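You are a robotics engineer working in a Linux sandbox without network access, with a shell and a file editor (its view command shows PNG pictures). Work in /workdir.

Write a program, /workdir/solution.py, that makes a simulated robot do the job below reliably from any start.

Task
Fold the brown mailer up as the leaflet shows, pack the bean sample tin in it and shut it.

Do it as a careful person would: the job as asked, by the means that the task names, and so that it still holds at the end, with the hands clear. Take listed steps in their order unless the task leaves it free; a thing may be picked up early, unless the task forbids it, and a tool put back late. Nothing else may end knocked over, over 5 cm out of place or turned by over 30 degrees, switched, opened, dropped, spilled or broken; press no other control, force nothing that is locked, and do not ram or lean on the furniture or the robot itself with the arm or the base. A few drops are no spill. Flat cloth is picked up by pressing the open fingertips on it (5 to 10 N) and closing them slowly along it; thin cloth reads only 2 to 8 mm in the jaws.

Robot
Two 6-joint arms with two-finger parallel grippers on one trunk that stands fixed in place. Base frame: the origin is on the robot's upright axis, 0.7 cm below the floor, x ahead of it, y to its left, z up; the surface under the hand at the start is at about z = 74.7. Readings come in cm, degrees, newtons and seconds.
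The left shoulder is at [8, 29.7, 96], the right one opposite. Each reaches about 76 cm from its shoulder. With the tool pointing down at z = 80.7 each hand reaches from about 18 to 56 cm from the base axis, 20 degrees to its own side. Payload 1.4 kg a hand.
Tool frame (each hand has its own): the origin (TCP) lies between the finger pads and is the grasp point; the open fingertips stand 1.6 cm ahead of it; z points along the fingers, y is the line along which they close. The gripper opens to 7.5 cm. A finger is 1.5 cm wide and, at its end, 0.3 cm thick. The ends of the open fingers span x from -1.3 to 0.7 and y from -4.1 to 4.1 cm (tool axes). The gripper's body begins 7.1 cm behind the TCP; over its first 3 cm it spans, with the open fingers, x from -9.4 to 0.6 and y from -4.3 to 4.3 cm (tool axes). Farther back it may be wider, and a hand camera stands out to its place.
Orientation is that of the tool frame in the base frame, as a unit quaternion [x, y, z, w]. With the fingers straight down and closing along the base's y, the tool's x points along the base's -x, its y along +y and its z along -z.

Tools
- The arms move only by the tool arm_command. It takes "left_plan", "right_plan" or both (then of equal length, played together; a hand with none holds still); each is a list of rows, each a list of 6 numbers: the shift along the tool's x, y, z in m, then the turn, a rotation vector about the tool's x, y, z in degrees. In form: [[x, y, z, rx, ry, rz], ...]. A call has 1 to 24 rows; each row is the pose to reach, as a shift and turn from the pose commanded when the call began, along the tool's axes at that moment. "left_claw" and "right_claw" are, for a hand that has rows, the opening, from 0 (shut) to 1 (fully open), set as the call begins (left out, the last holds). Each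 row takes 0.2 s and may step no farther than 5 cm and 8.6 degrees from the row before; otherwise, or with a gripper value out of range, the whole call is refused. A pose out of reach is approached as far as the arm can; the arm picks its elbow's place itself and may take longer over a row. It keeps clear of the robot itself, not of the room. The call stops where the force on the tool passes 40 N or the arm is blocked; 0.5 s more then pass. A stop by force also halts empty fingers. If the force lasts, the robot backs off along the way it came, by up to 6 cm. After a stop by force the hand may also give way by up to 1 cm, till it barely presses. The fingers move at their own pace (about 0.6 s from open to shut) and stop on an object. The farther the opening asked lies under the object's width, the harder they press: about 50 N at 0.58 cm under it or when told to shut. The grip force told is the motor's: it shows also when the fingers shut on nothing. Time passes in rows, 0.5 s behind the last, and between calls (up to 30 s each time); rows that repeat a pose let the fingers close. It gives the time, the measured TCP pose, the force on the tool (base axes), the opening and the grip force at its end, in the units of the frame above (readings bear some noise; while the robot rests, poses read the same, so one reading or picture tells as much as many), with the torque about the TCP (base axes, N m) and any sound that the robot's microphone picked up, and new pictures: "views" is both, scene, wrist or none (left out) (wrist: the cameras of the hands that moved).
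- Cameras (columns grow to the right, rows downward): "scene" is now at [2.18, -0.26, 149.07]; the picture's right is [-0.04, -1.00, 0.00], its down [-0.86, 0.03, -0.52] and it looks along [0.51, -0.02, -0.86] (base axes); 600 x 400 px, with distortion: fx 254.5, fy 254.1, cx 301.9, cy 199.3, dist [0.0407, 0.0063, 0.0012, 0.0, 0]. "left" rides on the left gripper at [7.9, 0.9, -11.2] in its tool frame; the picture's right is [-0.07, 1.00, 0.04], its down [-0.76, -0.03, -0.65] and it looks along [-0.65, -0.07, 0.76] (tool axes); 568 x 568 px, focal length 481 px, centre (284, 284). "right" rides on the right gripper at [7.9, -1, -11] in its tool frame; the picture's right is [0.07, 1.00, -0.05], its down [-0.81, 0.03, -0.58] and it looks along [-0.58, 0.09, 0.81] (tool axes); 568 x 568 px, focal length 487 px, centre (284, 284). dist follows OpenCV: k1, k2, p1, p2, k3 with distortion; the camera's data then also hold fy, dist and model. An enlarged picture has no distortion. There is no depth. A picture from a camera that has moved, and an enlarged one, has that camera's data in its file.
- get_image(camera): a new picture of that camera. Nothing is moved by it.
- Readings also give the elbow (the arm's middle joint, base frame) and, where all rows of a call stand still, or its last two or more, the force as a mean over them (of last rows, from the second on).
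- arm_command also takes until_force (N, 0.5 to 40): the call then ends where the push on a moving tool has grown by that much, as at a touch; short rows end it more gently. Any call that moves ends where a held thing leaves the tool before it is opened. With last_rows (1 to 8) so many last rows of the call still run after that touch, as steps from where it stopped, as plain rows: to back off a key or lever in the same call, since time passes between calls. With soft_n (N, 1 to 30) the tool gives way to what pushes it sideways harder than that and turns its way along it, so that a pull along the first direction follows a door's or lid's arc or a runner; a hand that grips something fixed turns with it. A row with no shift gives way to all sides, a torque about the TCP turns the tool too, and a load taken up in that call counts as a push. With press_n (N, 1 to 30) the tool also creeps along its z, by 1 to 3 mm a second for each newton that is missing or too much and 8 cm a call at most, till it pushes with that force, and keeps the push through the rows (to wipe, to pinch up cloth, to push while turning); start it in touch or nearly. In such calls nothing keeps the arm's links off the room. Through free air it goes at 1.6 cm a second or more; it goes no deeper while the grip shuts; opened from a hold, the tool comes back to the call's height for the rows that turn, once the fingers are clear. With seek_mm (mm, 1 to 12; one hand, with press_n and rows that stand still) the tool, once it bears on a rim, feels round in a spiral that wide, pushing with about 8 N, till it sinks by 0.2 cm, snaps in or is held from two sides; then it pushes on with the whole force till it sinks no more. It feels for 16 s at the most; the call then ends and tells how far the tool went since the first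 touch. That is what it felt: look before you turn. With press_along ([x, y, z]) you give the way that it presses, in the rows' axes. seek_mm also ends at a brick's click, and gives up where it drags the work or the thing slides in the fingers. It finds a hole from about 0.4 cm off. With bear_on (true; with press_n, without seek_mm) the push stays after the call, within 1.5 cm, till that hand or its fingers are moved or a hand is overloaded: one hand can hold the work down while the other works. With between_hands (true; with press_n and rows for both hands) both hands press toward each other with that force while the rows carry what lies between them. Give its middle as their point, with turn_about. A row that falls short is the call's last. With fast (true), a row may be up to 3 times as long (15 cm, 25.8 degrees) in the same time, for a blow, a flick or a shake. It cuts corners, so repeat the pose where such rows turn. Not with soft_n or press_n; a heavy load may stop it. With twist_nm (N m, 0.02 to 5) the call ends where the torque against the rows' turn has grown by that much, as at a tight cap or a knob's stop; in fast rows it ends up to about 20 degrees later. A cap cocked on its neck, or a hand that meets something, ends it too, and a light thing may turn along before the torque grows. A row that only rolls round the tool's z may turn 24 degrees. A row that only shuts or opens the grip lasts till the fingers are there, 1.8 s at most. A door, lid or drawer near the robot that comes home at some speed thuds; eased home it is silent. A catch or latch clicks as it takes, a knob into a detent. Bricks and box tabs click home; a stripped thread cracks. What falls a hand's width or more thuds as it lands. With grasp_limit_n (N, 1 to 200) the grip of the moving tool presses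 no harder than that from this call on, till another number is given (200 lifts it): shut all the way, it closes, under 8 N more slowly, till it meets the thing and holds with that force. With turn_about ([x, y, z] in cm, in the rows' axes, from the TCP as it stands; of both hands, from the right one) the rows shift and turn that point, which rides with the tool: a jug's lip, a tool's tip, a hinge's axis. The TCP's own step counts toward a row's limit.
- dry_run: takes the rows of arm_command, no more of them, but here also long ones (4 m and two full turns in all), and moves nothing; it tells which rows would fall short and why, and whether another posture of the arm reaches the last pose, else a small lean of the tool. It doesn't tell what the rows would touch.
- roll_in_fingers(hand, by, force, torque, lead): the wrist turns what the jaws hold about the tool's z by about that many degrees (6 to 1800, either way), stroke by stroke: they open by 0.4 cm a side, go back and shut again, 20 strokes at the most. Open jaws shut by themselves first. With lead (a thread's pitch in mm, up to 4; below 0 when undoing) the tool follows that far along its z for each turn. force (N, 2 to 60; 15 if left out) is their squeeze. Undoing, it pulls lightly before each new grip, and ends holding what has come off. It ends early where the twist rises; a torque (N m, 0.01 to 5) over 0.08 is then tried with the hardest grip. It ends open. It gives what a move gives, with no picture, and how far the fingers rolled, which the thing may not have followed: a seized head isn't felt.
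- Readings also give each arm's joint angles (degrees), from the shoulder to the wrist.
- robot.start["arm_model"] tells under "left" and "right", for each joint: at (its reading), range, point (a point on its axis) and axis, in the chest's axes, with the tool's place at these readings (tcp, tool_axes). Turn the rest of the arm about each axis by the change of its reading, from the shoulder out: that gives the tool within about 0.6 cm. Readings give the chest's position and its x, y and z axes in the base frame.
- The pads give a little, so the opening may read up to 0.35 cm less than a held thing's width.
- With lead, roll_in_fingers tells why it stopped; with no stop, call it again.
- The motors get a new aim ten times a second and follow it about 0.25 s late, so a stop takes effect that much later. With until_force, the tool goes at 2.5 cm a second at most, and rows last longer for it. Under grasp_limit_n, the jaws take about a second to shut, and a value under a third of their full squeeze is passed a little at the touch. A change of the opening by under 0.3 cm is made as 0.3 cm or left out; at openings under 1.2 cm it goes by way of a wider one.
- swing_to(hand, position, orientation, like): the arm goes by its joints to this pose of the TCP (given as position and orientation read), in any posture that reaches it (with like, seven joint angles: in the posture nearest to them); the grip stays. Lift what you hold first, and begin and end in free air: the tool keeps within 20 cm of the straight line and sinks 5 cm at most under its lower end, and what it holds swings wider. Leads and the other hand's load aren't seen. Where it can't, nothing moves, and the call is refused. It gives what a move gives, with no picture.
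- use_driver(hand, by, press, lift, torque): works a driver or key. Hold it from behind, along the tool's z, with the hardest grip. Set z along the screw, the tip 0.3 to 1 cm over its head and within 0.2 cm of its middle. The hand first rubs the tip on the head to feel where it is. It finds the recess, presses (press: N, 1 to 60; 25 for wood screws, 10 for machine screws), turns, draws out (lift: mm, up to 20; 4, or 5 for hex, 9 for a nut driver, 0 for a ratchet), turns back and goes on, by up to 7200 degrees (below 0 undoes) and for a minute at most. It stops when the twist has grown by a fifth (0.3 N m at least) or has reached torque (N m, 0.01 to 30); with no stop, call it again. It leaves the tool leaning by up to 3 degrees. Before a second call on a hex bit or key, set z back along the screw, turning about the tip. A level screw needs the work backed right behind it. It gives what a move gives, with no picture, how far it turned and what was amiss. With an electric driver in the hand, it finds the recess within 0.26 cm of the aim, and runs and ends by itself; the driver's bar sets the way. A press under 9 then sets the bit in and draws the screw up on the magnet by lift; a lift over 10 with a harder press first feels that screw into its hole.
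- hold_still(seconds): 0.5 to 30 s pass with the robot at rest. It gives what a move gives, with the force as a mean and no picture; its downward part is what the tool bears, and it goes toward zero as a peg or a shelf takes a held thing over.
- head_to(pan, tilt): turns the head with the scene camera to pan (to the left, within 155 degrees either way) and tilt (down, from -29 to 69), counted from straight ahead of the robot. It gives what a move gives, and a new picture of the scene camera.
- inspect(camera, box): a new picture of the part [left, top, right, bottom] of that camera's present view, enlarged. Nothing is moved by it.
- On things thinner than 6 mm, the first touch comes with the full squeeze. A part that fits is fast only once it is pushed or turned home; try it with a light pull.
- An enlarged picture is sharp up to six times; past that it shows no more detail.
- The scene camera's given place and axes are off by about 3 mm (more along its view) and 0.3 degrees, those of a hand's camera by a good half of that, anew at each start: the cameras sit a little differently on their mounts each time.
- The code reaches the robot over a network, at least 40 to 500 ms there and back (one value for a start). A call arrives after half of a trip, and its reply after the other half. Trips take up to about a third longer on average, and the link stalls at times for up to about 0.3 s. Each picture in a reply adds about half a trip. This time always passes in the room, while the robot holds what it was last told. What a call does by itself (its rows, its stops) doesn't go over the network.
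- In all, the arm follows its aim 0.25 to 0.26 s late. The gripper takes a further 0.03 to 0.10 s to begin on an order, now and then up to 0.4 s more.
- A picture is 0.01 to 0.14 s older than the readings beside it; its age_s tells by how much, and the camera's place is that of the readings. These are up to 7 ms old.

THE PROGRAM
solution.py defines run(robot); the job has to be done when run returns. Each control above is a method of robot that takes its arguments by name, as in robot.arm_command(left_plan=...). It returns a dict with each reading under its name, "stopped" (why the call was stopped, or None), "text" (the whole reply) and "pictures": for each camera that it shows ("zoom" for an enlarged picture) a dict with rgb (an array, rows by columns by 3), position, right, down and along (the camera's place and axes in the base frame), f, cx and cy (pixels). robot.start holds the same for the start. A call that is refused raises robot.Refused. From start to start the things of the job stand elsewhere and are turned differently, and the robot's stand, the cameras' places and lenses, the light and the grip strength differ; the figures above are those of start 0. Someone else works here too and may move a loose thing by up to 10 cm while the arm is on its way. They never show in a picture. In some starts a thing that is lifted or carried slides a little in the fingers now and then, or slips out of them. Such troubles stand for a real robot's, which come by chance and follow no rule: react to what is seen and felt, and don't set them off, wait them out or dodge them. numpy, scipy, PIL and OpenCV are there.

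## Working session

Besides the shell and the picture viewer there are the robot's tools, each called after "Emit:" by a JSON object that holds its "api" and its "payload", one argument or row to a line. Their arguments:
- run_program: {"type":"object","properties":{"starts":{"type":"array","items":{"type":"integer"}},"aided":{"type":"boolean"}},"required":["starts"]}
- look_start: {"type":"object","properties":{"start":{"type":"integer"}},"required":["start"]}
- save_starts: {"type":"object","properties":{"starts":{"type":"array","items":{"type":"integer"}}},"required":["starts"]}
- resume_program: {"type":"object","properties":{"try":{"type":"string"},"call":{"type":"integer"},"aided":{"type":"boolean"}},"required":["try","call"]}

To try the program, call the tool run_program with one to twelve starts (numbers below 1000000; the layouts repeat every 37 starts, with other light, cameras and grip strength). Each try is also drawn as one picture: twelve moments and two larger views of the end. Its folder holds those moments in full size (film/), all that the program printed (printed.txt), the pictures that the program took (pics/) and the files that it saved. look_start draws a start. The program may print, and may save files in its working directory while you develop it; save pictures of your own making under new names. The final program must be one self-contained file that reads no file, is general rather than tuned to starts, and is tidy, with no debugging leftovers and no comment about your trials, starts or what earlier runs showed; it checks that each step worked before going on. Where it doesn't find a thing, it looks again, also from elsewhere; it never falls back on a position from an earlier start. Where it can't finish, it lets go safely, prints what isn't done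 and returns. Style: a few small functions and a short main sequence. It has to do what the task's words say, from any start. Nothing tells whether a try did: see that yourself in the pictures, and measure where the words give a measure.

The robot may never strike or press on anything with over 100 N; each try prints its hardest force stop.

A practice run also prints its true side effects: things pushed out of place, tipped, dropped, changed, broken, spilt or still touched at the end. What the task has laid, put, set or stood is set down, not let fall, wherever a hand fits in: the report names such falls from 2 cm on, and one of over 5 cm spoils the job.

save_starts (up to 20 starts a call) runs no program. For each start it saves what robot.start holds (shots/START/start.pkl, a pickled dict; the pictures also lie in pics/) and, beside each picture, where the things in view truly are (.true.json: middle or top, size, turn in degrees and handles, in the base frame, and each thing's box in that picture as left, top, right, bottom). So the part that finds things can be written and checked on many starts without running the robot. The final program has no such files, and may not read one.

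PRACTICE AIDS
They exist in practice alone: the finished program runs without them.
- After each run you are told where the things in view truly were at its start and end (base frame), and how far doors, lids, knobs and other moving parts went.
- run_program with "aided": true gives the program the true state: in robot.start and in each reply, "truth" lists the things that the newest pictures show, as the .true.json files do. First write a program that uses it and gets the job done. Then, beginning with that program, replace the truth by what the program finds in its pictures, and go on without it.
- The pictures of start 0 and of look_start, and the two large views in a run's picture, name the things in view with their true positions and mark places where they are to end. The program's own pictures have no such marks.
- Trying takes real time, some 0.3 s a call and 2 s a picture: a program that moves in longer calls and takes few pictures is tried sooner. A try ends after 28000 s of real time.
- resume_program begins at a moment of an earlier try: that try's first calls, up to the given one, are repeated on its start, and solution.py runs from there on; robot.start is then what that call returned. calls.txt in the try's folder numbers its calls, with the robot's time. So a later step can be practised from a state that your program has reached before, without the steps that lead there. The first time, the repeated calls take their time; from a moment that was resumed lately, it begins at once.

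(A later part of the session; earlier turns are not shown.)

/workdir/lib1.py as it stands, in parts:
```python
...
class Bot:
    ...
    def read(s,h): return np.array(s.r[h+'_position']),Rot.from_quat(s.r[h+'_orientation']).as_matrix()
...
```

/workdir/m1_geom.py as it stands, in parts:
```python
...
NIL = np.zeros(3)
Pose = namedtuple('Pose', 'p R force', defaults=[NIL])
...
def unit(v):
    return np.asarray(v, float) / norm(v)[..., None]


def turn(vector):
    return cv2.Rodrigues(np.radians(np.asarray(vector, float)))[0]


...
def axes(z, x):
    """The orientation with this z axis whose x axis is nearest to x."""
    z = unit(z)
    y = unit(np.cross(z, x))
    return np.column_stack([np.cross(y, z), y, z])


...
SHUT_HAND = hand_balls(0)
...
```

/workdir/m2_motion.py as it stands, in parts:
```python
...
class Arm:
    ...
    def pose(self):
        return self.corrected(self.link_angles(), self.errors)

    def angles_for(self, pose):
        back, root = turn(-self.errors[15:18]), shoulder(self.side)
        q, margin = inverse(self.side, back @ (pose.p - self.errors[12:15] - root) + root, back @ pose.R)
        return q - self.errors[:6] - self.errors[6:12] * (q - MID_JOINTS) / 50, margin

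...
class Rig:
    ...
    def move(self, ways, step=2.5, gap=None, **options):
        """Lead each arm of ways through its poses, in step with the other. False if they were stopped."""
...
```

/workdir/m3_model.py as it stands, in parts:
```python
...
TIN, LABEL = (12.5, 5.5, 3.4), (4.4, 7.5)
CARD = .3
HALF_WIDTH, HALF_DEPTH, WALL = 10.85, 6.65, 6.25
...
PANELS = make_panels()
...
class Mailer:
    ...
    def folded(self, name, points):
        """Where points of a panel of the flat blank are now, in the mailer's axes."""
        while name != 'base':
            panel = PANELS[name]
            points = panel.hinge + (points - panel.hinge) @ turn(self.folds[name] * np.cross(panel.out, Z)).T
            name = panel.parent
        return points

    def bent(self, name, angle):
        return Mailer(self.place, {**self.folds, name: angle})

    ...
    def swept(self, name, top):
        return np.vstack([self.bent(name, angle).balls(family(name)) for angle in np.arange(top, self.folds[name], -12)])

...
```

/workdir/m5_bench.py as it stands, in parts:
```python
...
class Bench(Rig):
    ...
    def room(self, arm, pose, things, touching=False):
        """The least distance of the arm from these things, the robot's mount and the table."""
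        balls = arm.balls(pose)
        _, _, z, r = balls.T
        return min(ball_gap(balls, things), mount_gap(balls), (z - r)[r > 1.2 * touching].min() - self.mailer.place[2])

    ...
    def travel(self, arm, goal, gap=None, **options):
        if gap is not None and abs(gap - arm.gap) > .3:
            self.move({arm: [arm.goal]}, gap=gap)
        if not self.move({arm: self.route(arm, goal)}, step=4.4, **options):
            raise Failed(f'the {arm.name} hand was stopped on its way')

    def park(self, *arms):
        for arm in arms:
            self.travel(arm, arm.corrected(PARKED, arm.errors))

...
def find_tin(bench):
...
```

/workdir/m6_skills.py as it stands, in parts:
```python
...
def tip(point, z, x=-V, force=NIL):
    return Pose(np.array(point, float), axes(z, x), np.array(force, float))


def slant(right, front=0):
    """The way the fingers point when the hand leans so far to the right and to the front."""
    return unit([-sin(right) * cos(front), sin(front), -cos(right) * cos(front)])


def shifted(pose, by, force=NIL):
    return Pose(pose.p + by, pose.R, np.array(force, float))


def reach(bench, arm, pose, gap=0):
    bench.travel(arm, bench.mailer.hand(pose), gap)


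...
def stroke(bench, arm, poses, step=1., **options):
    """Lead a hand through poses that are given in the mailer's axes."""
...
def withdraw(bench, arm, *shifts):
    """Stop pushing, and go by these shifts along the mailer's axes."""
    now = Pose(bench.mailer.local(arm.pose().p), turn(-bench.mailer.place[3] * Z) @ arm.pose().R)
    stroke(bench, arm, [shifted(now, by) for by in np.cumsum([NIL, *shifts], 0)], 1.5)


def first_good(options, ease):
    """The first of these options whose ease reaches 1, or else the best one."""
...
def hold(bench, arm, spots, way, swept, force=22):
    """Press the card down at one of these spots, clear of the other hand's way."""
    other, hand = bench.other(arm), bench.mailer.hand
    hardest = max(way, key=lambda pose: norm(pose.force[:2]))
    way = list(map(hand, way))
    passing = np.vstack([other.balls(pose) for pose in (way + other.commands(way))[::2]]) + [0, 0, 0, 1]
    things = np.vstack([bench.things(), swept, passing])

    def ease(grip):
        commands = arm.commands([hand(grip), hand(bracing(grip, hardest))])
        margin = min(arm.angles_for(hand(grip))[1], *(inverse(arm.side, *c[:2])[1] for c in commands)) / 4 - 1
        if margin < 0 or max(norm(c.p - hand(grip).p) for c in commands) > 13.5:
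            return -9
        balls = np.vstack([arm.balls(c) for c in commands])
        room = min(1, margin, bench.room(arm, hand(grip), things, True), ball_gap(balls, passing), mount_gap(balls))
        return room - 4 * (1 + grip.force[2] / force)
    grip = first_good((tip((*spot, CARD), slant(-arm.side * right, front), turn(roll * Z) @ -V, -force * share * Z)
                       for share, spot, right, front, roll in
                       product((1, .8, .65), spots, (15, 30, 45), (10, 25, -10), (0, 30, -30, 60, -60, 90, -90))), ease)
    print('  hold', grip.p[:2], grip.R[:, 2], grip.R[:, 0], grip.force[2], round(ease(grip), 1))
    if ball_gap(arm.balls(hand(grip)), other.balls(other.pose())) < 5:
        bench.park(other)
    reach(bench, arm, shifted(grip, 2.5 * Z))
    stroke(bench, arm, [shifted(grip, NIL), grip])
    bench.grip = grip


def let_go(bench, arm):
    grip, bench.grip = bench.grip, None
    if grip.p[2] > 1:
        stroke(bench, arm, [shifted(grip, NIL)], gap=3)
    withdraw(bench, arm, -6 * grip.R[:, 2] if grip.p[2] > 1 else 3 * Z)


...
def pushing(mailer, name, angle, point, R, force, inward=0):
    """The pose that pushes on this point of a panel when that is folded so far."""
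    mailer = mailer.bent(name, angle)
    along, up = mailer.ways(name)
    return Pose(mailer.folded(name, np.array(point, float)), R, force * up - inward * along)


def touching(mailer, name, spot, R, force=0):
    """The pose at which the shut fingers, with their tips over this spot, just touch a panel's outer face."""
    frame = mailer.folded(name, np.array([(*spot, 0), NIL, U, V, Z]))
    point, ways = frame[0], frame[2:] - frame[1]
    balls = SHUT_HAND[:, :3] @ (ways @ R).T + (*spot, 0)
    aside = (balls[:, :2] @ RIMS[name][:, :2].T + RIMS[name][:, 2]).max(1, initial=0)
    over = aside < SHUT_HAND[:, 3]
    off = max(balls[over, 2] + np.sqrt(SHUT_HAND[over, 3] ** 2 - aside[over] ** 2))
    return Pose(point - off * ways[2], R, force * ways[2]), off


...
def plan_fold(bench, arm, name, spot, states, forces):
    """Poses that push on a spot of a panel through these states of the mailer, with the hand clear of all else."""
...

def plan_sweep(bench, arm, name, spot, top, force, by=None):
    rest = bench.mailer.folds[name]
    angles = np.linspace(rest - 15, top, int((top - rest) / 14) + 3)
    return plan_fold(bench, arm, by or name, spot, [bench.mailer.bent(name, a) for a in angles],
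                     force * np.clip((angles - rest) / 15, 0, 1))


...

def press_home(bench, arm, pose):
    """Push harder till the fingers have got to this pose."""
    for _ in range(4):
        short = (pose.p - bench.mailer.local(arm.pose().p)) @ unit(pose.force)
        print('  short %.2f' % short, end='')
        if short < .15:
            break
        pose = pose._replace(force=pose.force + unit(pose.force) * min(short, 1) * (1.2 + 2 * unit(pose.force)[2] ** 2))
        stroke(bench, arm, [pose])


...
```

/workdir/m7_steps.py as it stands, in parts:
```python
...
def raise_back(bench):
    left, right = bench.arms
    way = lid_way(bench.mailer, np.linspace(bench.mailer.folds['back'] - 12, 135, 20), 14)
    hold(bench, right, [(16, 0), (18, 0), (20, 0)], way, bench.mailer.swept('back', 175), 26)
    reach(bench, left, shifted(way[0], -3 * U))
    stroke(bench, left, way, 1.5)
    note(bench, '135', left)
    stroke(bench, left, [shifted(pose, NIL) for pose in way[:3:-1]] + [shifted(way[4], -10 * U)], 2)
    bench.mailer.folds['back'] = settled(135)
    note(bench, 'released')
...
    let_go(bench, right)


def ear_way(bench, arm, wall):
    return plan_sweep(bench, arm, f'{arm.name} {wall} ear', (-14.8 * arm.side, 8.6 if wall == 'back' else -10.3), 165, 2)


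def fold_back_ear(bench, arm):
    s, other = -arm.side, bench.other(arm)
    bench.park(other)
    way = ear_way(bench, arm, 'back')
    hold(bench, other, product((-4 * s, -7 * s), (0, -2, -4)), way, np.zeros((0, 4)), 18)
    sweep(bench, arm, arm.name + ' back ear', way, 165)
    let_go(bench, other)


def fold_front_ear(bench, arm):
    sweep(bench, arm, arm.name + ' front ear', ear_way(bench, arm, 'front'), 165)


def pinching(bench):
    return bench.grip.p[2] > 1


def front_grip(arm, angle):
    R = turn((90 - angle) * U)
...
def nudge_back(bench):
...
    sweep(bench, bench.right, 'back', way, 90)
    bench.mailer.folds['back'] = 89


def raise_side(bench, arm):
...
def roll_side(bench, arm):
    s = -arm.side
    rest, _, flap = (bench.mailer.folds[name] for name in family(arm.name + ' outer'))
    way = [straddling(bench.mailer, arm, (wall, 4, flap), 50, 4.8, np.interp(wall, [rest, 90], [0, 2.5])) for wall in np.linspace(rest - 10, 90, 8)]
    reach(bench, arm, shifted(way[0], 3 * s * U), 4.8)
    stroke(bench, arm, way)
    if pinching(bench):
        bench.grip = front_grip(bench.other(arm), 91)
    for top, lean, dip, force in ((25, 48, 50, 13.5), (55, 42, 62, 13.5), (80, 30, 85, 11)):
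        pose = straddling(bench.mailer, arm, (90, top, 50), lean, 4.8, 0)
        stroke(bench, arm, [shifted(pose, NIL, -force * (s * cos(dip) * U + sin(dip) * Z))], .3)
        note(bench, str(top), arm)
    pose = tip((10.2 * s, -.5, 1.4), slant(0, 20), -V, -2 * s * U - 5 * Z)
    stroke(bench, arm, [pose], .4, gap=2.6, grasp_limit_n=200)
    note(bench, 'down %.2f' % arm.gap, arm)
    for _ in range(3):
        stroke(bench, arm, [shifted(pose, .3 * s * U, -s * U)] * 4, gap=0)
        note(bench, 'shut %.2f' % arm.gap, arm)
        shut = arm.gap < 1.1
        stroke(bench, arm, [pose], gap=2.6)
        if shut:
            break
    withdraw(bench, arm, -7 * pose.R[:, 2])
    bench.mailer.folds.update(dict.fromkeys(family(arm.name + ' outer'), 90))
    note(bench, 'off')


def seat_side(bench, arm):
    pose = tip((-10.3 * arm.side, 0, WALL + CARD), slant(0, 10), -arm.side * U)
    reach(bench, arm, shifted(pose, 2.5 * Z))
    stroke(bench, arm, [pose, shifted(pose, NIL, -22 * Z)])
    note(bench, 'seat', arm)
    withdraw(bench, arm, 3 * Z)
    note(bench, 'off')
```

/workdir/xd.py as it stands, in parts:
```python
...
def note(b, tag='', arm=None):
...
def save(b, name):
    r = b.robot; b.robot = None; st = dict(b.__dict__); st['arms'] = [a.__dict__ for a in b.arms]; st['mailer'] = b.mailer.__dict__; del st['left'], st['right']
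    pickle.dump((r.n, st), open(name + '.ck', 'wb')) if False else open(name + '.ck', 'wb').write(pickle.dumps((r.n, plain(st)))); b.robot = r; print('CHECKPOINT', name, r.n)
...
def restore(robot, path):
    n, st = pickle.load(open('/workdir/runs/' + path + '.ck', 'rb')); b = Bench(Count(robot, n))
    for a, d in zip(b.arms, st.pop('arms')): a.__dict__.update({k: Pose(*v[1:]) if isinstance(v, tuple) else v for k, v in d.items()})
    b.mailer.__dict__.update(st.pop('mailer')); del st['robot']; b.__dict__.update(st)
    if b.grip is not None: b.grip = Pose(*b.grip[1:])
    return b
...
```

```bash
cd /workdir
python3 - <<'E'
s=open('m6_skills.py').read()
s=s.replace('''def touching(mailer, name, spot, R, force=0):
    """The pose at which the shut fingers, with their tips over this spot, just touch a panel's outer face."""
    frame = mailer.folded(name, np.array([(*spot, 0), NIL, U, V, Z]))
    point, ways = frame[0], frame[2:] - frame[1]
    balls = SHUT_HAND[:, :3] @ (ways @ R).T + (*spot, 0)
''','''def touching(mailer, name, spot, R, force=0):
    """The pose at which the shut fingers, with their tips over this spot of a panel's face, just touch it."""
    frame = mailer.folded(name, np.array([spot, NIL, U, V, -Z if spot[2] else Z]))
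    point, ways = frame[0], frame[2:] - frame[1]
    balls = SHUT_HAND[:, :3] @ (ways @ R).T + (*spot[:2], 0)
''')
a=s.index("def plan_sweep");b=s.index("def press_home")
s=s[:a]+'''Sweep = namedtuple('Sweep', 'name angles way')


def plan_sweep(bench, arm, name, spot, top, force, by=None, give=None):
    """Plan to fold a crease to the top angle by a spot of its panel, or of the one named, while others give way."""
    mailer, rest = bench.mailer, bench.mailer.folds[name]
    lead = np.copysign(15, top - rest)
    angles = np.linspace(rest - lead, top, int(abs(top - rest) / 14) + 3)
    loads = np.clip((angles - rest) / lead, 0, 1)
    states = [mailer.bent(name, angle) for angle in angles]
    for state, load, (kin, stiffness) in ((*pair, item) for pair in zip(states, loads) for item in (give or {}).items()):
        p, _, push = touching(state, by or name, spot, np.eye(3), force * load)[0]
        lever = state.folded(by or name, np.array(spot)) - state.folded(kin, PANELS[kin].hinge)
        state.folds[kin] += np.cross(lever, push) @ np.cross(*state.ways(kin)) / stiffness
    return Sweep(name, angles, plan_fold(bench, arm, by or name, spot, states, force * loads))


def sweep(bench, arm, plan, rest):
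    """Push a panel as planned, let it spring back to its rest, and draw the fingers off it."""
    name, angles, way = plan
    reach(bench, arm, shifted(way[0], -4 * way[0].R[:, 2]))
    stroke(bench, arm, way)
    press_home(bench, arm, way[-1])
    note(bench, 'top', arm)
    back = way[max(0, np.argmin(abs(angles - rest)) - 1):]
    stroke(bench, arm, [shifted(pose, NIL) for pose in back[::-1]] + [shifted(back[0], -4 * back[0].R[:, 2])], 1.5)
    bench.mailer.folds[name] = rest
    note(bench, 'swept')


'''+s[b:]
s=s.replace("pose.force + unit(pose.force) * min(short, 1) * (1.2 + 2 * unit(pose.force)[2] ** 2))","pose.force * (1 + .35 * min(short, 1)))").replace("    for _ in range(4):\n        short","    for _ in range(3):\n        short")
open('m6_skills.py','w').write(s)
s=open('m7_steps.py').read()
s=s.replace("sweep(bench, left, 'back', plan_sweep(bench, left, 'back', (-8, 12), 154, 9), 154)","sweep(bench, left, plan_sweep(bench, left, 'back', (-8, 12, 0), 154, 8), 88)")
s=s.replace("else -10.3), 165, 2)","else -10.3, 0), 163, 2)").replace("sweep(bench, arm, arm.name + ' back ear', way, 165)","sweep(bench, arm, way, 88)").replace("(0, -2, -4)), way, np","(0, -2, -4)), way.way, np")
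s=s.replace("sweep(bench, arm, arm.name + ' front ear', ear_way(bench, arm, 'front'), 165)","sweep(bench, arm, ear_way(bench, arm, 'front'), 88)")
s=s.replace("""    way = plan_sweep(bench, bench.right, 'back', (7.5, 28), 93, .3, 'tuck')
    sweep(bench, bench.right, 'back', way, 90)
    bench.mailer.folds['back'] = 89
""","""    sweep(bench, bench.right, plan_sweep(bench, bench.right, 'back', (7.5, 28, 0), 93, .3, 'tuck'), 89)


def flatten_wing(bench):
    sweep(bench, bench.left, plan_sweep(bench, bench.left, 'left wing', (-13.7, 18.3, CARD), -42, 3.5, give={'lid': 2}), -3)
""")
open('m7_steps.py','w').write(s)
E
cat > x5.py <<'E'
def main(robot):
    b=restore(robot,'055_start3/ears');L,R=b.arms;flatten_wing(b)
    raise_side(b,L);save(b,'raised');assert b.tf['left outer']>30 and b.tf['left wing']<10;roll_side(b,L);let_go(b,R);b.park(R);seat_side(b,L);b.park(L);note(b,'box');save(b,'box')
E
./mk x5.py
```

```text
(no output)
```

Emit:
{"api": "resume_program", "payload": {
  "try": "055_start3",
  "call": 299,
  "aided": true
}}

```text
start 3: the program ran to its end; ended at 897 s after 57 calls; force stops 0; side effects: none; picture: runs/060_start3/film.png
truly, at the start (base frame, cm): brown mailer middle [37.5, -1.5, 75.0], turned -86.0 degrees; bean sample tin middle [57.6, -26.7, 76.5], turned -24.0 degrees; brown mailer inside top [37.9, -1.5, 75.1], turned -86.0 degrees; brown mailer right inner wall middle [38.9, -22.4, 75.0], turned to 0.0 degrees (shut 90.0, open 0.0); brown mailer right wall top middle [38.6, -18.9, 75.0], turned to 0.0 degrees (shut 90.0, open 0.0); brown mailer right outer wall middle [38.4, -15.5, 75.0], turned to 0.0 degrees (shut 90.0, open 0.0); brown mailer right front ear middle [28.7, -15.6, 75.0], turned to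 -0.0 degrees (shut 90.0, open 0.0); brown mailer left front ear middle [26.9, 11.3, 75.0], turned to -0.0 degrees (shut 90.0, open 0.0); brown mailer front wall middle [27.7, -2.2, 75.0], turned to 0.0 degrees (shut 90.0, open 0.0); brown mailer right back ear middle [48.0, -14.3, 75.0], turned to 0.0 degrees (shut 90.0, open 0.0); brown mailer left outer wall middle [36.5, 12.5, 75.0], turned to 0.0 degrees (shut 90.0, open 0.0); brown mailer left wall top middle [36.3, 15.9, 75.0], turned to 0.0 degrees (shut 90.0, open 0.0); brown mailer left inner wall middle [36.1, 19.4, 75.0], turned to 0.0 degrees (shut 90.0, open 0.0); brown mailer left back ear middle [46.2, 12.6, 75.0], turned to 0.0 degrees (shut 90.0, open 0.0); brown mailer back wall middle [47.3, -0.8, 75.0], turned to -0.0 degrees (shut 90.0, open 0.0); brown mailer right lid wing middle [57.8, -12.2, 75.0], turned to 0.0 degrees (shut 90.0, open 0.0)
truly, at the end (base frame, cm): brown mailer middle [41.6, 2.5, 75.0], turned -93.0 degrees; bean sample tin middle [57.2, -26.7, 76.5], turned -21.0 degrees; brown mailer inside top [42.0, 2.5, 75.1], turned -93.0 degrees
truly, parts that move: brown mailer right inner wall turns from 90 (shut) to 0 (open) degrees: 0 at the start, 0 to 88.6 on the way, 88.6 at the end; brown mailer right wall top turns from 90 (shut) to 0 (open) degrees: 0 at the start, 0 to 90.8 on the way, 90.8 at the end; brown mailer right outer wall turns from 90 (shut) to 0 (open) degrees: 0 at the start, 0 to 89.6 on the way, 89.6 at the end; brown mailer right front ear turns from 90 (shut) to 0 (open) degrees: -0 at the start, -0 to -0 on the way, -0 at the end; brown mailer left front ear turns from 90 (shut) to 0 (open) degrees: -0 at the start, -0 to 93.4 on the way, 89.6 at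 the end; brown mailer front wall turns from 90 (shut) to 0 (open) degrees: 0 at the start, 0 to 89.3 on the way, 89.3 at the end; brown mailer right back ear turns from 90 (shut) to 0 (open) degrees: 0 at the start, 0 to 0 on the way, 0 at the end; brown mailer left outer wall turns from 90 (shut) to 0 (open) degrees: 0 at the start, 0 to 90.5 on the way, 89.6 at the end
  plan left wing [0.5 0.2 0.1 0.1 0.1 0.1 0.1 0.2] [(-15, 60, 120), (0, 60, 100), (15, 60, 80)]
  short -0.44302 top l tip [-12.7  10.5  12.1] err [0.2 0.5 0.7] m37 Lwing=-48 back=87 lid=-4 
304 swept Lwing=-7 lid=-2 
-1 3 6 10 13 17 22 27 31 35 39 44 52 320 pried Linner=16 
323 under l tip [-23.2  -1.    0.4] err [-0.3 -0.2  0. ] m47 
326 top l tip [-7.8 -0.9 11.1] err [ 0.2 -0.8 -0.4] m50 Linner=30 Ltop=9 Louter=90 
328 raised Linner=17 Ltop=1 Louter=45 
CHECKPOINT raised 328
333 25 l tip [-10.1  -1.3   5. ] err [ 1.1 -0.8 -0.8] m39 Ltop=68 Lfront ear=93 Louter=90 Linner=34 
335 55 l tip [-10.   -2.6   3.6] err [ 1.  -2.1 -1.6] m40 Lfront ear=91 Louter=88 Ltop=92 Lback ear=93 
337 80 l tip [-10.7  -2.5   3.3] err [ 0.5 -2.  -1.5] m43 Lfront ear=90 Ltop=98 Linner=46 Lback ear=90 
339 down 2.69 l tip [-9.5 -2.6  1.3] err [ 0.7 -2.1 -0.1] m62 Linner=63 
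341 shut 0.88 l tip [-10.4  -2.5   1.3] err [ 0.1 -2.  -0.1] m62 Linner=104 Ltop=76 
  >> heard: click, click
344 off Ltop=80 Linner=99 
351 seat l tip [-10.4  -0.3   6.3] err [-0.1 -0.3 -0.2] m47 Ltop=90 Linner=89 
353 off 
356 box 
CHECKPOINT box 356
```

```bash
cd /workdir
cat > m8_shut.py <<'E'


# ---------------------------------------------------------------- the tin

def tin_grip(place, lean, flip, height=1.):
    R = turn((place[3] + flip) * Z) @ axes(slant(lean), U)
    return Pose(place[:3] + height * Z, R)


def move_tin(bench, arms, goals, over):
    """Pick the tin up and set it down at one of these places, lifted so high on the way."""
    things = np.vstack([bench.fence, bench.mailer.balls()])

    def poses(option):
        _, goal, lean, flip = option
        return [shifted(tin_grip(place, lean, flip), up * Z) for place, up in ((bench.tin, 0), (bench.tin, over), (goal, over), (goal, 0))]

    def ease(option):
        arm = option[0]
        return min(min(arm.angles_for(pose)[1] / 15, bench.room(arm, pose, things, True) / 2.5) for pose in poses(option))
    option = first_good(((arm, goal, lean, flip) for lean, arm, goal, flip in
                         product((0, 15, -15, 30, -30, 45), arms, goals, (0, 180))), ease)
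    arm, (take, lifted, above, put) = option[0], poses(option)
    print('  tin', option[1:], ease(option))
    bench.travel(arm, shifted(take, 6 * Z), 7.5)
    bench.move({arm: [take]}, 1.)
    bench.move({arm: [take]}, gap=0, grasp_limit_n=35)
    print('  gap', arm.gap)
    bench.move({arm: [take, take, lifted, above, shifted(put, .5 * Z)]}, 2.)
    note(bench, 'over', arm)
    bench.move({arm: [shifted(put, NIL, -4 * Z)]}, .3)
    print('  gap', arm.gap)
    bench.move({arm: [put] * 2}, gap=6.6)
    bench.move({arm: [shifted(put, -8 * put.R[:, 2])]}, 1.5)
    bench.tin = option[1]


def pack_tin(bench):
    goals = [bench.mailer.place + [0, 0, CARD, yaw] for yaw in (0, 180)]
    move_tin(bench, bench.arms[::-1], goals, WALL + 2.5)


# ---------------------------------------------------------------- shutting

def fold_wing(bench, arm):
    s, other = -arm.side, bench.other(arm)
    bench.park(other)
    plan = plan_sweep(bench, arm, arm.name + ' wing', (13.9 * s, 18.6, 0), 166, 3.5, give={'lid': 3.5})
    hold(bench, other, [(u * s, -.5, CARD + TIN[2]) for u in (-2, -4)], plan.way, bench.mailer.swept(plan.name, 166), 20)
    sweep(bench, arm, plan, 88)
    let_go(bench, other)


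def lower_lid(bench, arm):
    s, other = -arm.side, bench.other(arm)
    grip = tip((-10.6 * s, -1, WALL + CARD), slant(-35 * s, 15), -V, -20 * Z)
    reach(bench, other, shifted(grip, 2.5 * Z))
    stroke(bench, other, [shifted(grip, NIL), grip])
    bench.grip = grip
    note(bench, 'ridge', other)
    sweep(bench, arm, plan_sweep(bench, arm, 'lid', (6 * s, 24.5, 0), 86, 2.4), 42)


def tuck_in(bench, arm):
    mailer, rest = bench.mailer, bench.mailer.folds['lid']
    path = [(rest - 8, 0, 0, 0), (rest, 0, 0, 0), (60, 3, 1, 0), (75, 6, 1.5, 0), (88, 10, 4, 0), (87, 30, 8, 0), (84, 50, 8, -2), (78, 72, 7.5, -2),
            (69, 90, 7.5, -1), (60, 103, 7.5, 0), (59, 109, 7.5, 1.5), (64, 108, 7, 3), (71, 102, 6, 3.5)]
    states = [mailer.bent('lid', lid).bent('tuck', tuck) for lid, tuck, _, _ in path]
    way = plan_fold(bench, arm, 'tuck', (3 * arm.side, 29.3, 0), states, [push for _, _, push, _ in path])
    way = [shifted(pose, NIL, pose.force + row[3] * state.ways('tuck')[0]) for pose, state, row in zip(way, states, path)]
    reach(bench, arm, shifted(way[0], -3 * way[0].R[:, 2]))
    for a, b in ((0, 5), (5, 7), (7, 9), (9, 11), (11, 12), (12, 13)):
        stroke(bench, arm, way[a:b], .6)
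        note(bench, str(path[b - 1][:2]), arm)
    withdraw(bench, arm, -2.5 * V + Z)
    note(bench, 'off')


def press_lid(bench, arm):
    way = [pushing(bench.mailer, 'lid', a, (0, 24.6, 0), axes(slant(-20 * arm.side, 10), -V), f)
           for a, f in ((58, 0), (70, 0), (80, 8), (91, 12), (92, 16))]
    reach(bench, arm, way[0])
    stroke(bench, arm, way)
    note(bench, 'pressed', arm)
    withdraw(bench, arm, 4 * Z)
    note(bench, 'off')
E
python3 - <<'E'
s=open('/workdir/m6_skills.py').read()
s=s.replace("tip((*spot, CARD), slant(-arm.side * right","tip((*spot, CARD)[:3], slant(-arm.side * right")
s=s.replace('''    grip, bench.grip = bench.grip, None
    if grip.p[2] > 1:
        stroke(bench, arm, [shifted(grip, NIL)], gap=3)
    withdraw(bench, arm, -6 * grip.R[:, 2] if grip.p[2] > 1 else 3 * Z)
''','''    grip, pinched, bench.grip = bench.grip, pinching(bench), None
    if pinched:
        stroke(bench, arm, [shifted(grip, NIL)], gap=3)
    withdraw(bench, arm, -6 * grip.R[:, 2] if pinched else 3 * Z)
''').replace("def let_go","def pinching(bench):\n    return bench.grip.p[1] < -6\n\n\ndef let_go")
open('/workdir/m6_skills.py','w').write(s)
s=open('/workdir/m7_steps.py').read()
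s=s.replace("def pinching(bench):\n    return bench.grip.p[2] > 1\n\n\n","")
open('/workdir/m7_steps.py','w').write(s)
E
cat > x5.py <<'E'
def main(robot):
    b=restore(robot,'060_start3/box');L,R=b.arms;find_tin(b);print(b.tin);pack_tin(b);save(b,'tin')
    fold_wing(b,R);fold_wing(b,L);save(b,'wings');b.park(R);lower_lid(b,R);save(b,'lid');tuck_in(b,R);press_lid(b,R);let_go(b,L);note(b);b.park(L,R);note(b)
E
./mk x5.py
```

```text
(no output)
```

Emit:
{"api": "resume_program", "payload": {
  "try": "060_start3",
  "call": 356,
  "aided": true
}}

```text
start 3: the program ran to its end; ended at 961 s after 23 calls; force stops 1, the hardest at 40 N; side effects: roast box is still touched; roast box flap is still touched; picture: runs/061_start3/film.png
truly, at the start (base frame, cm): brown mailer middle [37.5, -1.5, 75.0], turned -86.0 degrees; bean sample tin middle [57.6, -26.7, 76.5], turned -24.0 degrees; brown mailer inside top [37.9, -1.5, 75.1], turned -86.0 degrees; brown mailer right inner wall middle [38.9, -22.4, 75.0], turned to 0.0 degrees (shut 90.0, open 0.0); brown mailer right wall top middle [38.6, -18.9, 75.0], turned to 0.0 degrees (shut 90.0, open 0.0); brown mailer right outer wall middle [38.4, -15.5, 75.0], turned to 0.0 degrees (shut 90.0, open 0.0); brown mailer right front ear middle [28.7, -15.6, 75.0], turned to -0.0 degrees (shut 90.0, open 0.0); brown mailer left front ear middle [26.9, 11.3, 75.0], turned to -0.0 degrees (shut 90.0, open 0.0); brown mailer front wall middle [27.7, -2.2, 75.0], turned to 0.0 degrees (shut 90.0, open 0.0); brown mailer right back ear middle [48.0, -14.3, 75.0], turned to 0.0 degrees (shut 90.0, open 0.0); brown mailer left outer wall middle [36.5, 12.5, 75.0], turned to 0.0 degrees (shut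 90.0, open 0.0); brown mailer left wall top middle [36.3, 15.9, 75.0], turned to 0.0 degrees (shut 90.0, open 0.0); brown mailer left inner wall middle [36.1, 19.4, 75.0], turned to 0.0 degrees (shut 90.0, open 0.0); brown mailer left back ear middle [46.2, 12.6, 75.0], turned to 0.0 degrees (shut 90.0, open 0.0); brown mailer back wall middle [47.3, -0.8, 75.0], turned to -0.0 degrees (shut 90.0, open 0.0); brown mailer right lid wing middle [57.8, -12.2, 75.0], turned to 0.0 degrees (shut 90.0, open 0.0)
truly, at the end (base frame, cm): brown mailer middle [30.1, 16.5, 78.1], turned -123.0 degrees; bean sample tin middle [57.3, -26.9, 76.5], turned -21.0 degrees; brown mailer inside top [30.4, 16.3, 78.3], turned -123.0 degrees; brown mailer left inner wall middle [35.8, 25.4, 78.2], turned to 84.6 degrees (shut 90.0, open 0.0); brown mailer left outer wall middle [36.2, 26.0, 78.0], turned to 89.6 degrees (shut 90.0, open 0.0); brown mailer back wall middle [36.1, 13.7, 81.2], turned to 91.2 degrees (shut 90.0, open 0.0); brown mailer left back ear middle [39.0, 23.8, 77.9], turned to 89.6 degrees (shut 90.0, open 0.0); brown mailer left front ear middle [32.9, 27.7, 78.0], turned to 89.6 degrees (shut 90.0, open 0.0); brown mailer front wall middle [24.9, 20.8, 81.1], turned to 89.5 degrees (shut 90.0, open 0.0); brown mailer left wall top middle [36.5, 26.5, 81.1], turned to 94.8 degrees (shut 90.0, open 0.0); brown mailer right lid wing middle [29.2, 8.2, 93.5], turned to 35.8 degrees (shut 90.0, open 0.0); brown mailer lid middle [36.3, 16.9, 90.2], turned to 11.7 degrees (shut 90.0, open 0.0); brown mailer right outer wall middle [25.0, 8.5, 84.3], turned to 89.6 degrees (shut 90.0, open 0.0); brown mailer left lid wing middle [42.7, 26.5, 86.9], turned to -6.6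 degrees (shut 90.0, open 0.0); brown mailer right wall top middle [25.6, 9.5, 87.2], turned to 90.6 degrees (shut 90.0, open 0.0); brown mailer tuck flap middle [35.8, 20.3, 98.8], turned to 4.1 degrees (shut 90.0, open 0.0)
truly, parts that move: brown mailer right inner wall turns from 90 (shut) to 0 (open) degrees: 0 at the start, 0 to 88.7 on the way, 88.7 at the end; brown mailer right wall top turns from 90 (shut) to 0 (open) degrees: 0 at the start, 0 to 90.8 on the way, 90.6 at the end; brown mailer right outer wall turns from 90 (shut) to 0 (open) degrees: 0 at the start, 0 to 89.6 on the way, 89.6 at the end; brown mailer right front ear turns from 90 (shut) to 0 (open) degrees: -0 at the start, -0 to -0 on the way, -0 at the end; brown mailer left front ear turns from 90 (shut) to 0 (open) degrees: -0 at the start, -0 to 93.4 on the way, 89.6 at the end; brown mailer front wall turns from 90 (shut) to 0 (open) degrees: 0 at the start, 0 to 89.5 on the way, 89.5 at the end; brown mailer right back ear turns from 90 (shut) to 0 (open) degrees: 0 at the start, 0 to 0 on the way, 0 at the end; brown mailer left outer wall turns from 90 (shut) to 0 (open) degrees: 0 at the start, 0 to 90.5 on the way, 89.6 at the end
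[ 56.9 -26.3  75.  159. ]
  tin (array([ 41.5,   2.8,  75.3, -93.5]), 15, 0) -0.24185652121778273
  gap 5.47
  >> stopped in row 8 (right hand): the held thing left the tool; the commanded pose is now the measured one
367 over r tip [-0.2 -0.3  1.9] err [-0.2 -0.3  0.1] m36 MOVED [ -9.   12.2   0.  -17.2] tilt 0 back=91 lid=2 
  gap 0.03
CHECKPOINT tin 370
  plan right wing [0.7 0.5 0.4 0.3 0.2 0.1 0.2 2.3 2.5 1.3 0.3 0.3 0.6 2.6] [(60, -15, -100), (60, 0, -100), (15, 45, 100)]
  hold [-2.  -0.5] [ 0.6  0.4 -0.6] [-0.1 -0.8 -0.6] -20.0 0.1
  >> the left forearm leant on something, up to 13 N
  >> the left forearm leant on something, up to 16 N
  >> stopped in row 5 (right hand): the force on the tool passed its limit at 40 N (the readings are from after the stop); the commande
EXC Failed('the right hand was stopped') [('main', 1347), ('fold_wing', 1225), ('sweep', 951), ('stroke', 774)]
```

```bash
cd /workdir && ls && wc -l m*.py xd.py x5.py && cat m1_geom.py m2_motion.py
```

```text
dev.py
dl.py
fake.py
lg.py
lib1.py
m1_geom.py
m2_motion.py
m3_model.py
m4_vision.py
m5_bench.py
m6_skills.py
m7_steps.py
m8_shut.py
mk
model0.py
mont.py
old
pics
runs
sh.py
shots
solution.py
start0
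t1.py
t2.py
x1.py
x2.py
x3.py
x4.py
x5.py
xd.py
  147 m1_geom.py
  149 m2_motion.py
  105 m3_model.py
  205 m4_vision.py
  136 m5_bench.py
  240 m6_skills.py
  193 m7_steps.py
   86 m8_shut.py
   27 model0.py
   17 mont.py
   83 xd.py
    3 x5.py
 1391 total
"""Fold the brown mailer as its leaflet shows, pack the bean sample tin and shut it.

Lengths are in cm, angles in degrees, forces in N. A hand's position is that of its fingertips.
The mailer's own axes: U to its right, V towards its lid, Z up, from the table under its middle.
"""
import re
from collections import namedtuple
from itertools import product

import cv2
import numpy as np
from scipy.ndimage import map_coordinates
from scipy.optimize import least_squares
from scipy.spatial import ConvexHull
from scipy.spatial.distance import cdist
from scipy.spatial.transform import Rotation

U, V, Z = np.eye(3)
NIL = np.zeros(3)
Pose = namedtuple('Pose', 'p R force', defaults=[NIL])


class Failed(Exception):
    """A step could not be done."""


# ---------------------------------------------------------------- geometry

def sin(a):
    return np.sin(np.radians(a))


def cos(a):
    return np.cos(np.radians(a))


def atan(y, x):
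    return np.degrees(np.arctan2(y, x))


def norm(v):
    return np.linalg.norm(v, axis=-1)


def unit(v):
    return np.asarray(v, float) / norm(v)[..., None]


def turn(vector):
    return cv2.Rodrigues(np.radians(np.asarray(vector, float)))[0]


def turn_of(R):
    return Rotation.from_matrix(R).as_rotvec(degrees=True)


def axes(z, x):
    """The orientation with this z axis whose x axis is nearest to x."""
    z = unit(z)
    y = unit(np.cross(z, x))
    return np.column_stack([np.cross(y, z), y, z])


def between(a, b, count):
    """So many even steps from pose a to pose b, without a itself."""
    swing = turn_of(a.R.T @ b.R)
    return [Pose(a.p + k * (b.p - a.p), a.R @ turn(k * swing), a.force + k * (b.force - a.force))
            for k in np.arange(1, count + 1) / count]


def step_count(a, b, shift, angle):
    return int(max(norm(b.p - a.p) / shift, norm(turn_of(a.R.T @ b.R)) / angle, norm(b.force - a.force) / 4)) + 1


# ---------------------------------------------------------------- the arms

UPPER_ARM, FOREARM, WRIST, ELBOW_BEND = 26.4, 25.22, 7.39, 14.1
TOOL = np.array([4.4, 0, 18.4])
TCP_TO_TIP = 1.6
MOUNT_FRONT, MOUNT_TOP, MOUNT_SHADOW = 15.5, 89.3, 22
JOINT_LOW = np.array([-148, -88, 2, -88, 2, -118])
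JOINT_HIGH = np.array([173, 118, 175, 88, 178, 118])


def shoulder(side):
    return np.array([6, 30 * side, 96.])


def inverse(side, p, R):
    """Joint angles for a pose, and how far they are from the nearest limit."""
    d = p - R @ TOOL - shoulder(side)
    heading = atan(d[1], d[0])
    out, across, _ = turn(heading * Z).T
    pitch = atan(R[:, 2] @ out, R[2, 2]) % 360
    yaw = np.degrees(np.arcsin(np.clip(R[:, 2] @ across, -1, 1)))
    r, h = d @ out - 2 - WRIST * sin(pitch), d[2] - WRIST * cos(pitch)
    fold = (r * r + h * h - UPPER_ARM ** 2 - FOREARM ** 2) / (2 * UPPER_ARM * FOREARM)
    elbow = np.degrees(np.arccos(np.clip(fold, -1, 1)))
    lift = atan(r, h) - atan(FOREARM * sin(elbow), UPPER_ARM + FOREARM * cos(elbow))
    x = cos(pitch) * out - sin(pitch) * Z
    q = np.array([-side * heading, lift, elbow + ELBOW_BEND, pitch - lift - elbow - ELBOW_BEND,
                  90 + side * yaw, side * atan(x @ R[:, 1], x @ R[:, 0])])
    return q, min(*(q - JOINT_LOW), *(JOINT_HIGH - q), 5 * (UPPER_ARM + FOREARM - np.hypot(r, h)))


def forward(side, q):
    """Position and orientation at these joint angles, with the joints' places and axes."""
    out, across, _ = turn(-side * q[0] * Z).T
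    pitch = q[1:4].sum()
    slopes = np.array([90, q[1], q[1] + q[2] - ELBOW_BEND, pitch, pitch + 90])[:, None]
    links = sin(slopes) * out + cos(slopes) * Z
    places = shoulder(side) + np.cumsum([NIL, *links[:4] * [[2], [UPPER_ARM], [FOREARM], [WRIST]], NIL], 0)
    R = np.column_stack([links[4], across, links[3]]) @ turn(side * (90 - q[4]) * U) @ turn(-side * q[5] * Z)
    return (places[-1] + R @ TOOL, R, places,
            np.array([-side * Z, across, across, across, -side * links[4], -side * R[:, 2]]))


def hand_balls(gap):
    """Balls (x, y, z, radius) that make up a gripper and its camera, in the hand's axes."""
    finger = [(0, .15, .5, .5), (0, .3, 1.5, .6), (-1.3, .3, 1.5, .6), *((x, .45, 3, .75) for x in (-.1, -1.5, -2.8)),
              *((x, 1, 5, 1.1) for x in (-.5, -2.5, -4.6)), *((x, 1.4, 7, 1.5) for x in (-.8, -3.2, -5.6, -8))]
    return np.array([(x, s * (gap / 2 + y), -back, r) for s in (1, -1) for x, y, back, r in finger]
                    + [(x, y, -9.1, 1.9) for x in (-1, -4.4, -7.8) for y in (-3, 0, 3)]
                    + [(-4.4, 0, -back, 3.1) for back in (12, 15, 18.4)]
                    + [(1, 0, -13.5, 1.3), (4, 0, -13.5, 1.3), (7.9, 0, -12.7, 2.5)])


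SHUT_HAND = hand_balls(0)


def arm_balls(side, q, gap):
    p, R, places, spins = forward(side, q)
    hand = SHUT_HAND.copy()
    hand[:28, 1] += np.sign(hand[:28, 1]) * gap / 2
    hand[:, :3] = p + hand[:, :3] @ R.T
    limb = [*np.linspace(places[2], places[3], 6), places[4] + 5.5 * side * spins[4]]
    return np.vstack([hand, np.column_stack([limb, [6.5, 5, 4.5, 4.5, 4.5, 4.5, 3.8]])])


def ball_gap(some, others):
    return (cdist(some[:, :3], others[:, :3]) - some[:, 3:] - others[:, 3]).min(initial=99)



def mount_gap(balls):
    x, _, z, r = balls.T
    return min(np.hypot(np.maximum(x - MOUNT_FRONT, 0), np.maximum(z - MOUNT_TOP, 0)) - r) - 1.5

STIFFNESS = np.radians([80, 80, 80, 10, 10, 10]) * 100
FRICTION = np.array([.42, 1.65, 1.0, 1.4, 1.1, 1.0])
PLAY, FLEX = np.array([.16, .1, 0, .15, .22, .33]), .06
USUAL_ERRORS = -.45 * np.isin(np.arange(24), (8, 9))
ERROR_SPREAD = np.repeat([2.5, 2.5, .3, .3, .6, .2, .15, .2], 3)
MID_JOINTS = np.array([25, 35, 75, 65, 90, 0])


class Arm:
    """One soft arm: where it truly is, and what to command so that it gets to a pose."""

    def __init__(self, name, side, reading):
        self.name, self.side = name, side
        self.errors, self.friction, self.sag = USUAL_ERRORS, FRICTION, np.zeros(6)
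        self.take(reading)
        self.command = self.read
        self.goal = self.pose()

    def take(self, reading):
        R = Rotation.from_quat(reading[self.name + '_orientation']).as_matrix()
        self.read = Pose(reading[self.name + '_position'] + TCP_TO_TIP * R[:, 2], R)
        self.gap = reading[self.name + '_finger_gap']
        self.q = inverse(self.side, *self.read[:2])[0]

    def dead_band(self, q):
        return self.friction * [1, np.clip(.6 + .65 * sin(q[1]), .5, 1.3), 1, 1, 1, 1]

    def lag(self):
        return inverse(self.side, *self.command[:2])[0] - self.q + self.sag

    def link_angles(self):
        free = np.clip(self.lag(), -FRICTION, FRICTION)
        return self.q - PLAY * free / FRICTION - FLEX * (self.lag() - free)

    def corrected(self, q, errors):
        """The true pose at these angles; errors are joint zeros, joint gains, the shoulder's shift and tilt."""
        p, R = forward(self.side, q + errors[:6] + errors[6:12] * (q - MID_JOINTS) / 50)[:2]
        tilt = turn(errors[15:18])
        return Pose(tilt @ (p - shoulder(self.side)) + shoulder(self.side) + errors[12:15], tilt @ R)

    def pose(self):
        return self.corrected(self.link_angles(), self.errors)

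    def angles_for(self, pose):
        back, root = turn(-self.errors[15:18]), shoulder(self.side)
        q, margin = inverse(self.side, back @ (pose.p - self.errors[12:15] - root) + root, back @ pose.R)
        return q - self.errors[:6] - self.errors[6:12] * (q - MID_JOINTS) / 50, margin

    def balls(self, pose, gap=None):
        return arm_balls(self.side, inverse(self.side, *pose[:2])[0], self.gap if gap is None else gap)

    def body(self):
        """The arm's balls where it is and where it is told to be."""
        return np.vstack([self.balls(self.pose()), self.balls(self.command)])

    def learn_friction(self, rests):
        """Fit each joint's friction and sag to how far it trailed its command at these rests."""
        bands = np.array([self.dead_band(q) * np.sign(lag) * (abs(lag) > .4 * self.dead_band(q)) for q, lag in rests])
        lags = np.array([lag for _, lag in rests]) * (bands != 0)
        terms = [np.column_stack([band, band != 0]) for band in bands.T]
        scale, bias = np.transpose([np.linalg.solve(A.T @ A + np.eye(2), A.T @ extra)
                                    for A, extra in zip(terms, (lags - bands).T)])
        self.friction, self.sag = self.friction * (1 + scale), self.sag - bias

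    def strain(self, q, force):
        p, _, places, spins = forward(self.side, q)
        return np.cross(spins, p - places) @ force / STIFFNESS

    def commands(self, path):
        """Poses to command along a path: each joint leads by its friction and by the force wanted."""
        last, way, found = None, np.zeros(6), []
        for pose in path:
            q = self.angles_for(pose)[0]
            strain = self.strain(q, pose.force)
            q = q + FLEX * strain
            way, last = way if last is None else np.clip(.7 * way + (q - last) / .08, -1, 1), q
            lead = way * self.dead_band(q) + strain
            found.append(Pose(*forward(self.side, q + lead + PLAY * np.clip(lead / FRICTION, -1, 1) - self.sag)[:2],
                              pose.force))
        return found

    def rows(self, commands):
        p, R, _ = self.command
        return [[*((R.T @ (c.p - TCP_TO_TIP * c.R[:, 2] - p) + TCP_TO_TIP * Z) / 100).tolist(),
                 *turn_of(R.T @ c.R).tolist()] for c in commands]


def in_rows(aims):
    """The aims for one or both arms after the first, with steps between them no longer than a row may be."""
    rows = aims[:1]
    for aim in aims[1:]:
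        count = max(step_count(a, b, 4.6, 8.4) for a, b in zip(rows[-1], aim))
        rows += zip(*(between(a, b, count) for a, b in zip(rows[-1], aim)))
    return rows[1:]


class Rig:
    """The robot with both arms."""

    def __init__(self, robot):
        self.robot = robot
        self.arms = self.left, self.right = Arm('left', 1, robot.start), Arm('right', -1, robot.start)
        self.reply, self.carrying = robot.start, False

    def take(self, reply):
        self.reply = reply
        for arm in self.arms:
            arm.take(reply)
        return reply

    def move(self, ways, step=2.5, gap=None, **options):
        """Lead each arm of ways through its poses, in step with the other. False if they were stopped."""
        paths = {arm: [arm.goal if arm.goal.force.any() else arm.pose()] for arm in ways}
        for k in range(max(map(len, ways.values()))):
            goals = {arm: way[min(k, len(way) - 1)] for arm, way in ways.items()}
            count = max(step_count(paths[arm][-1], goals[arm], step, 2 + 1.5 * step) for arm in ways)
            for arm in ways:
                paths[arm] += between(paths[arm][-1], goals[arm], count)
                arm.goal = goals[arm]
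        for path in paths.values():
            path.insert(-1, between(*path[-2:], 4)[2])
        aims = list(zip(*(arm.commands(paths[arm])[1:] for arm in ways)))
        if gap is not None:
            options[next(iter(ways)).name + '_claw'] = min(1., gap / 7.5)
        while aims:
            aims = in_rows([[arm.command for arm in ways]] + aims)
            if self.send(dict(zip(ways, zip(*aims[:24]))), options):
                aims = aims[24:]
            elif (slip := re.search(r'row (\d+).*left the tool', self.reply['text'])) and not self.carrying:
                aims = aims[int(slip[1]) - 1:]
            else:
                return False
        return True

    def send(self, commands, options):
        plans = {arm.name + '_plan': arm.rows(poses) for arm, poses in commands.items()}
        reply = self.take(self.robot.arm_command(**plans, **options))
        done = not reply['stopped'] and 'out of reach' not in reply['text']
        for arm, poses in commands.items():
            arm.command = poses[-1] if done else arm.read
        return done

    def swing(self, arm, pose):
        """Go to a pose in free air by the joints; after it the commanded pose is known for sure."""
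        self.take(self.robot.swing_to(hand=arm.name, position=(pose.p - TCP_TO_TIP * pose.R[:, 2]).tolist(),
                                      orientation=Rotation.from_matrix(pose.R).as_quat().tolist()))
        arm.command, arm.goal = pose, arm.pose()
```

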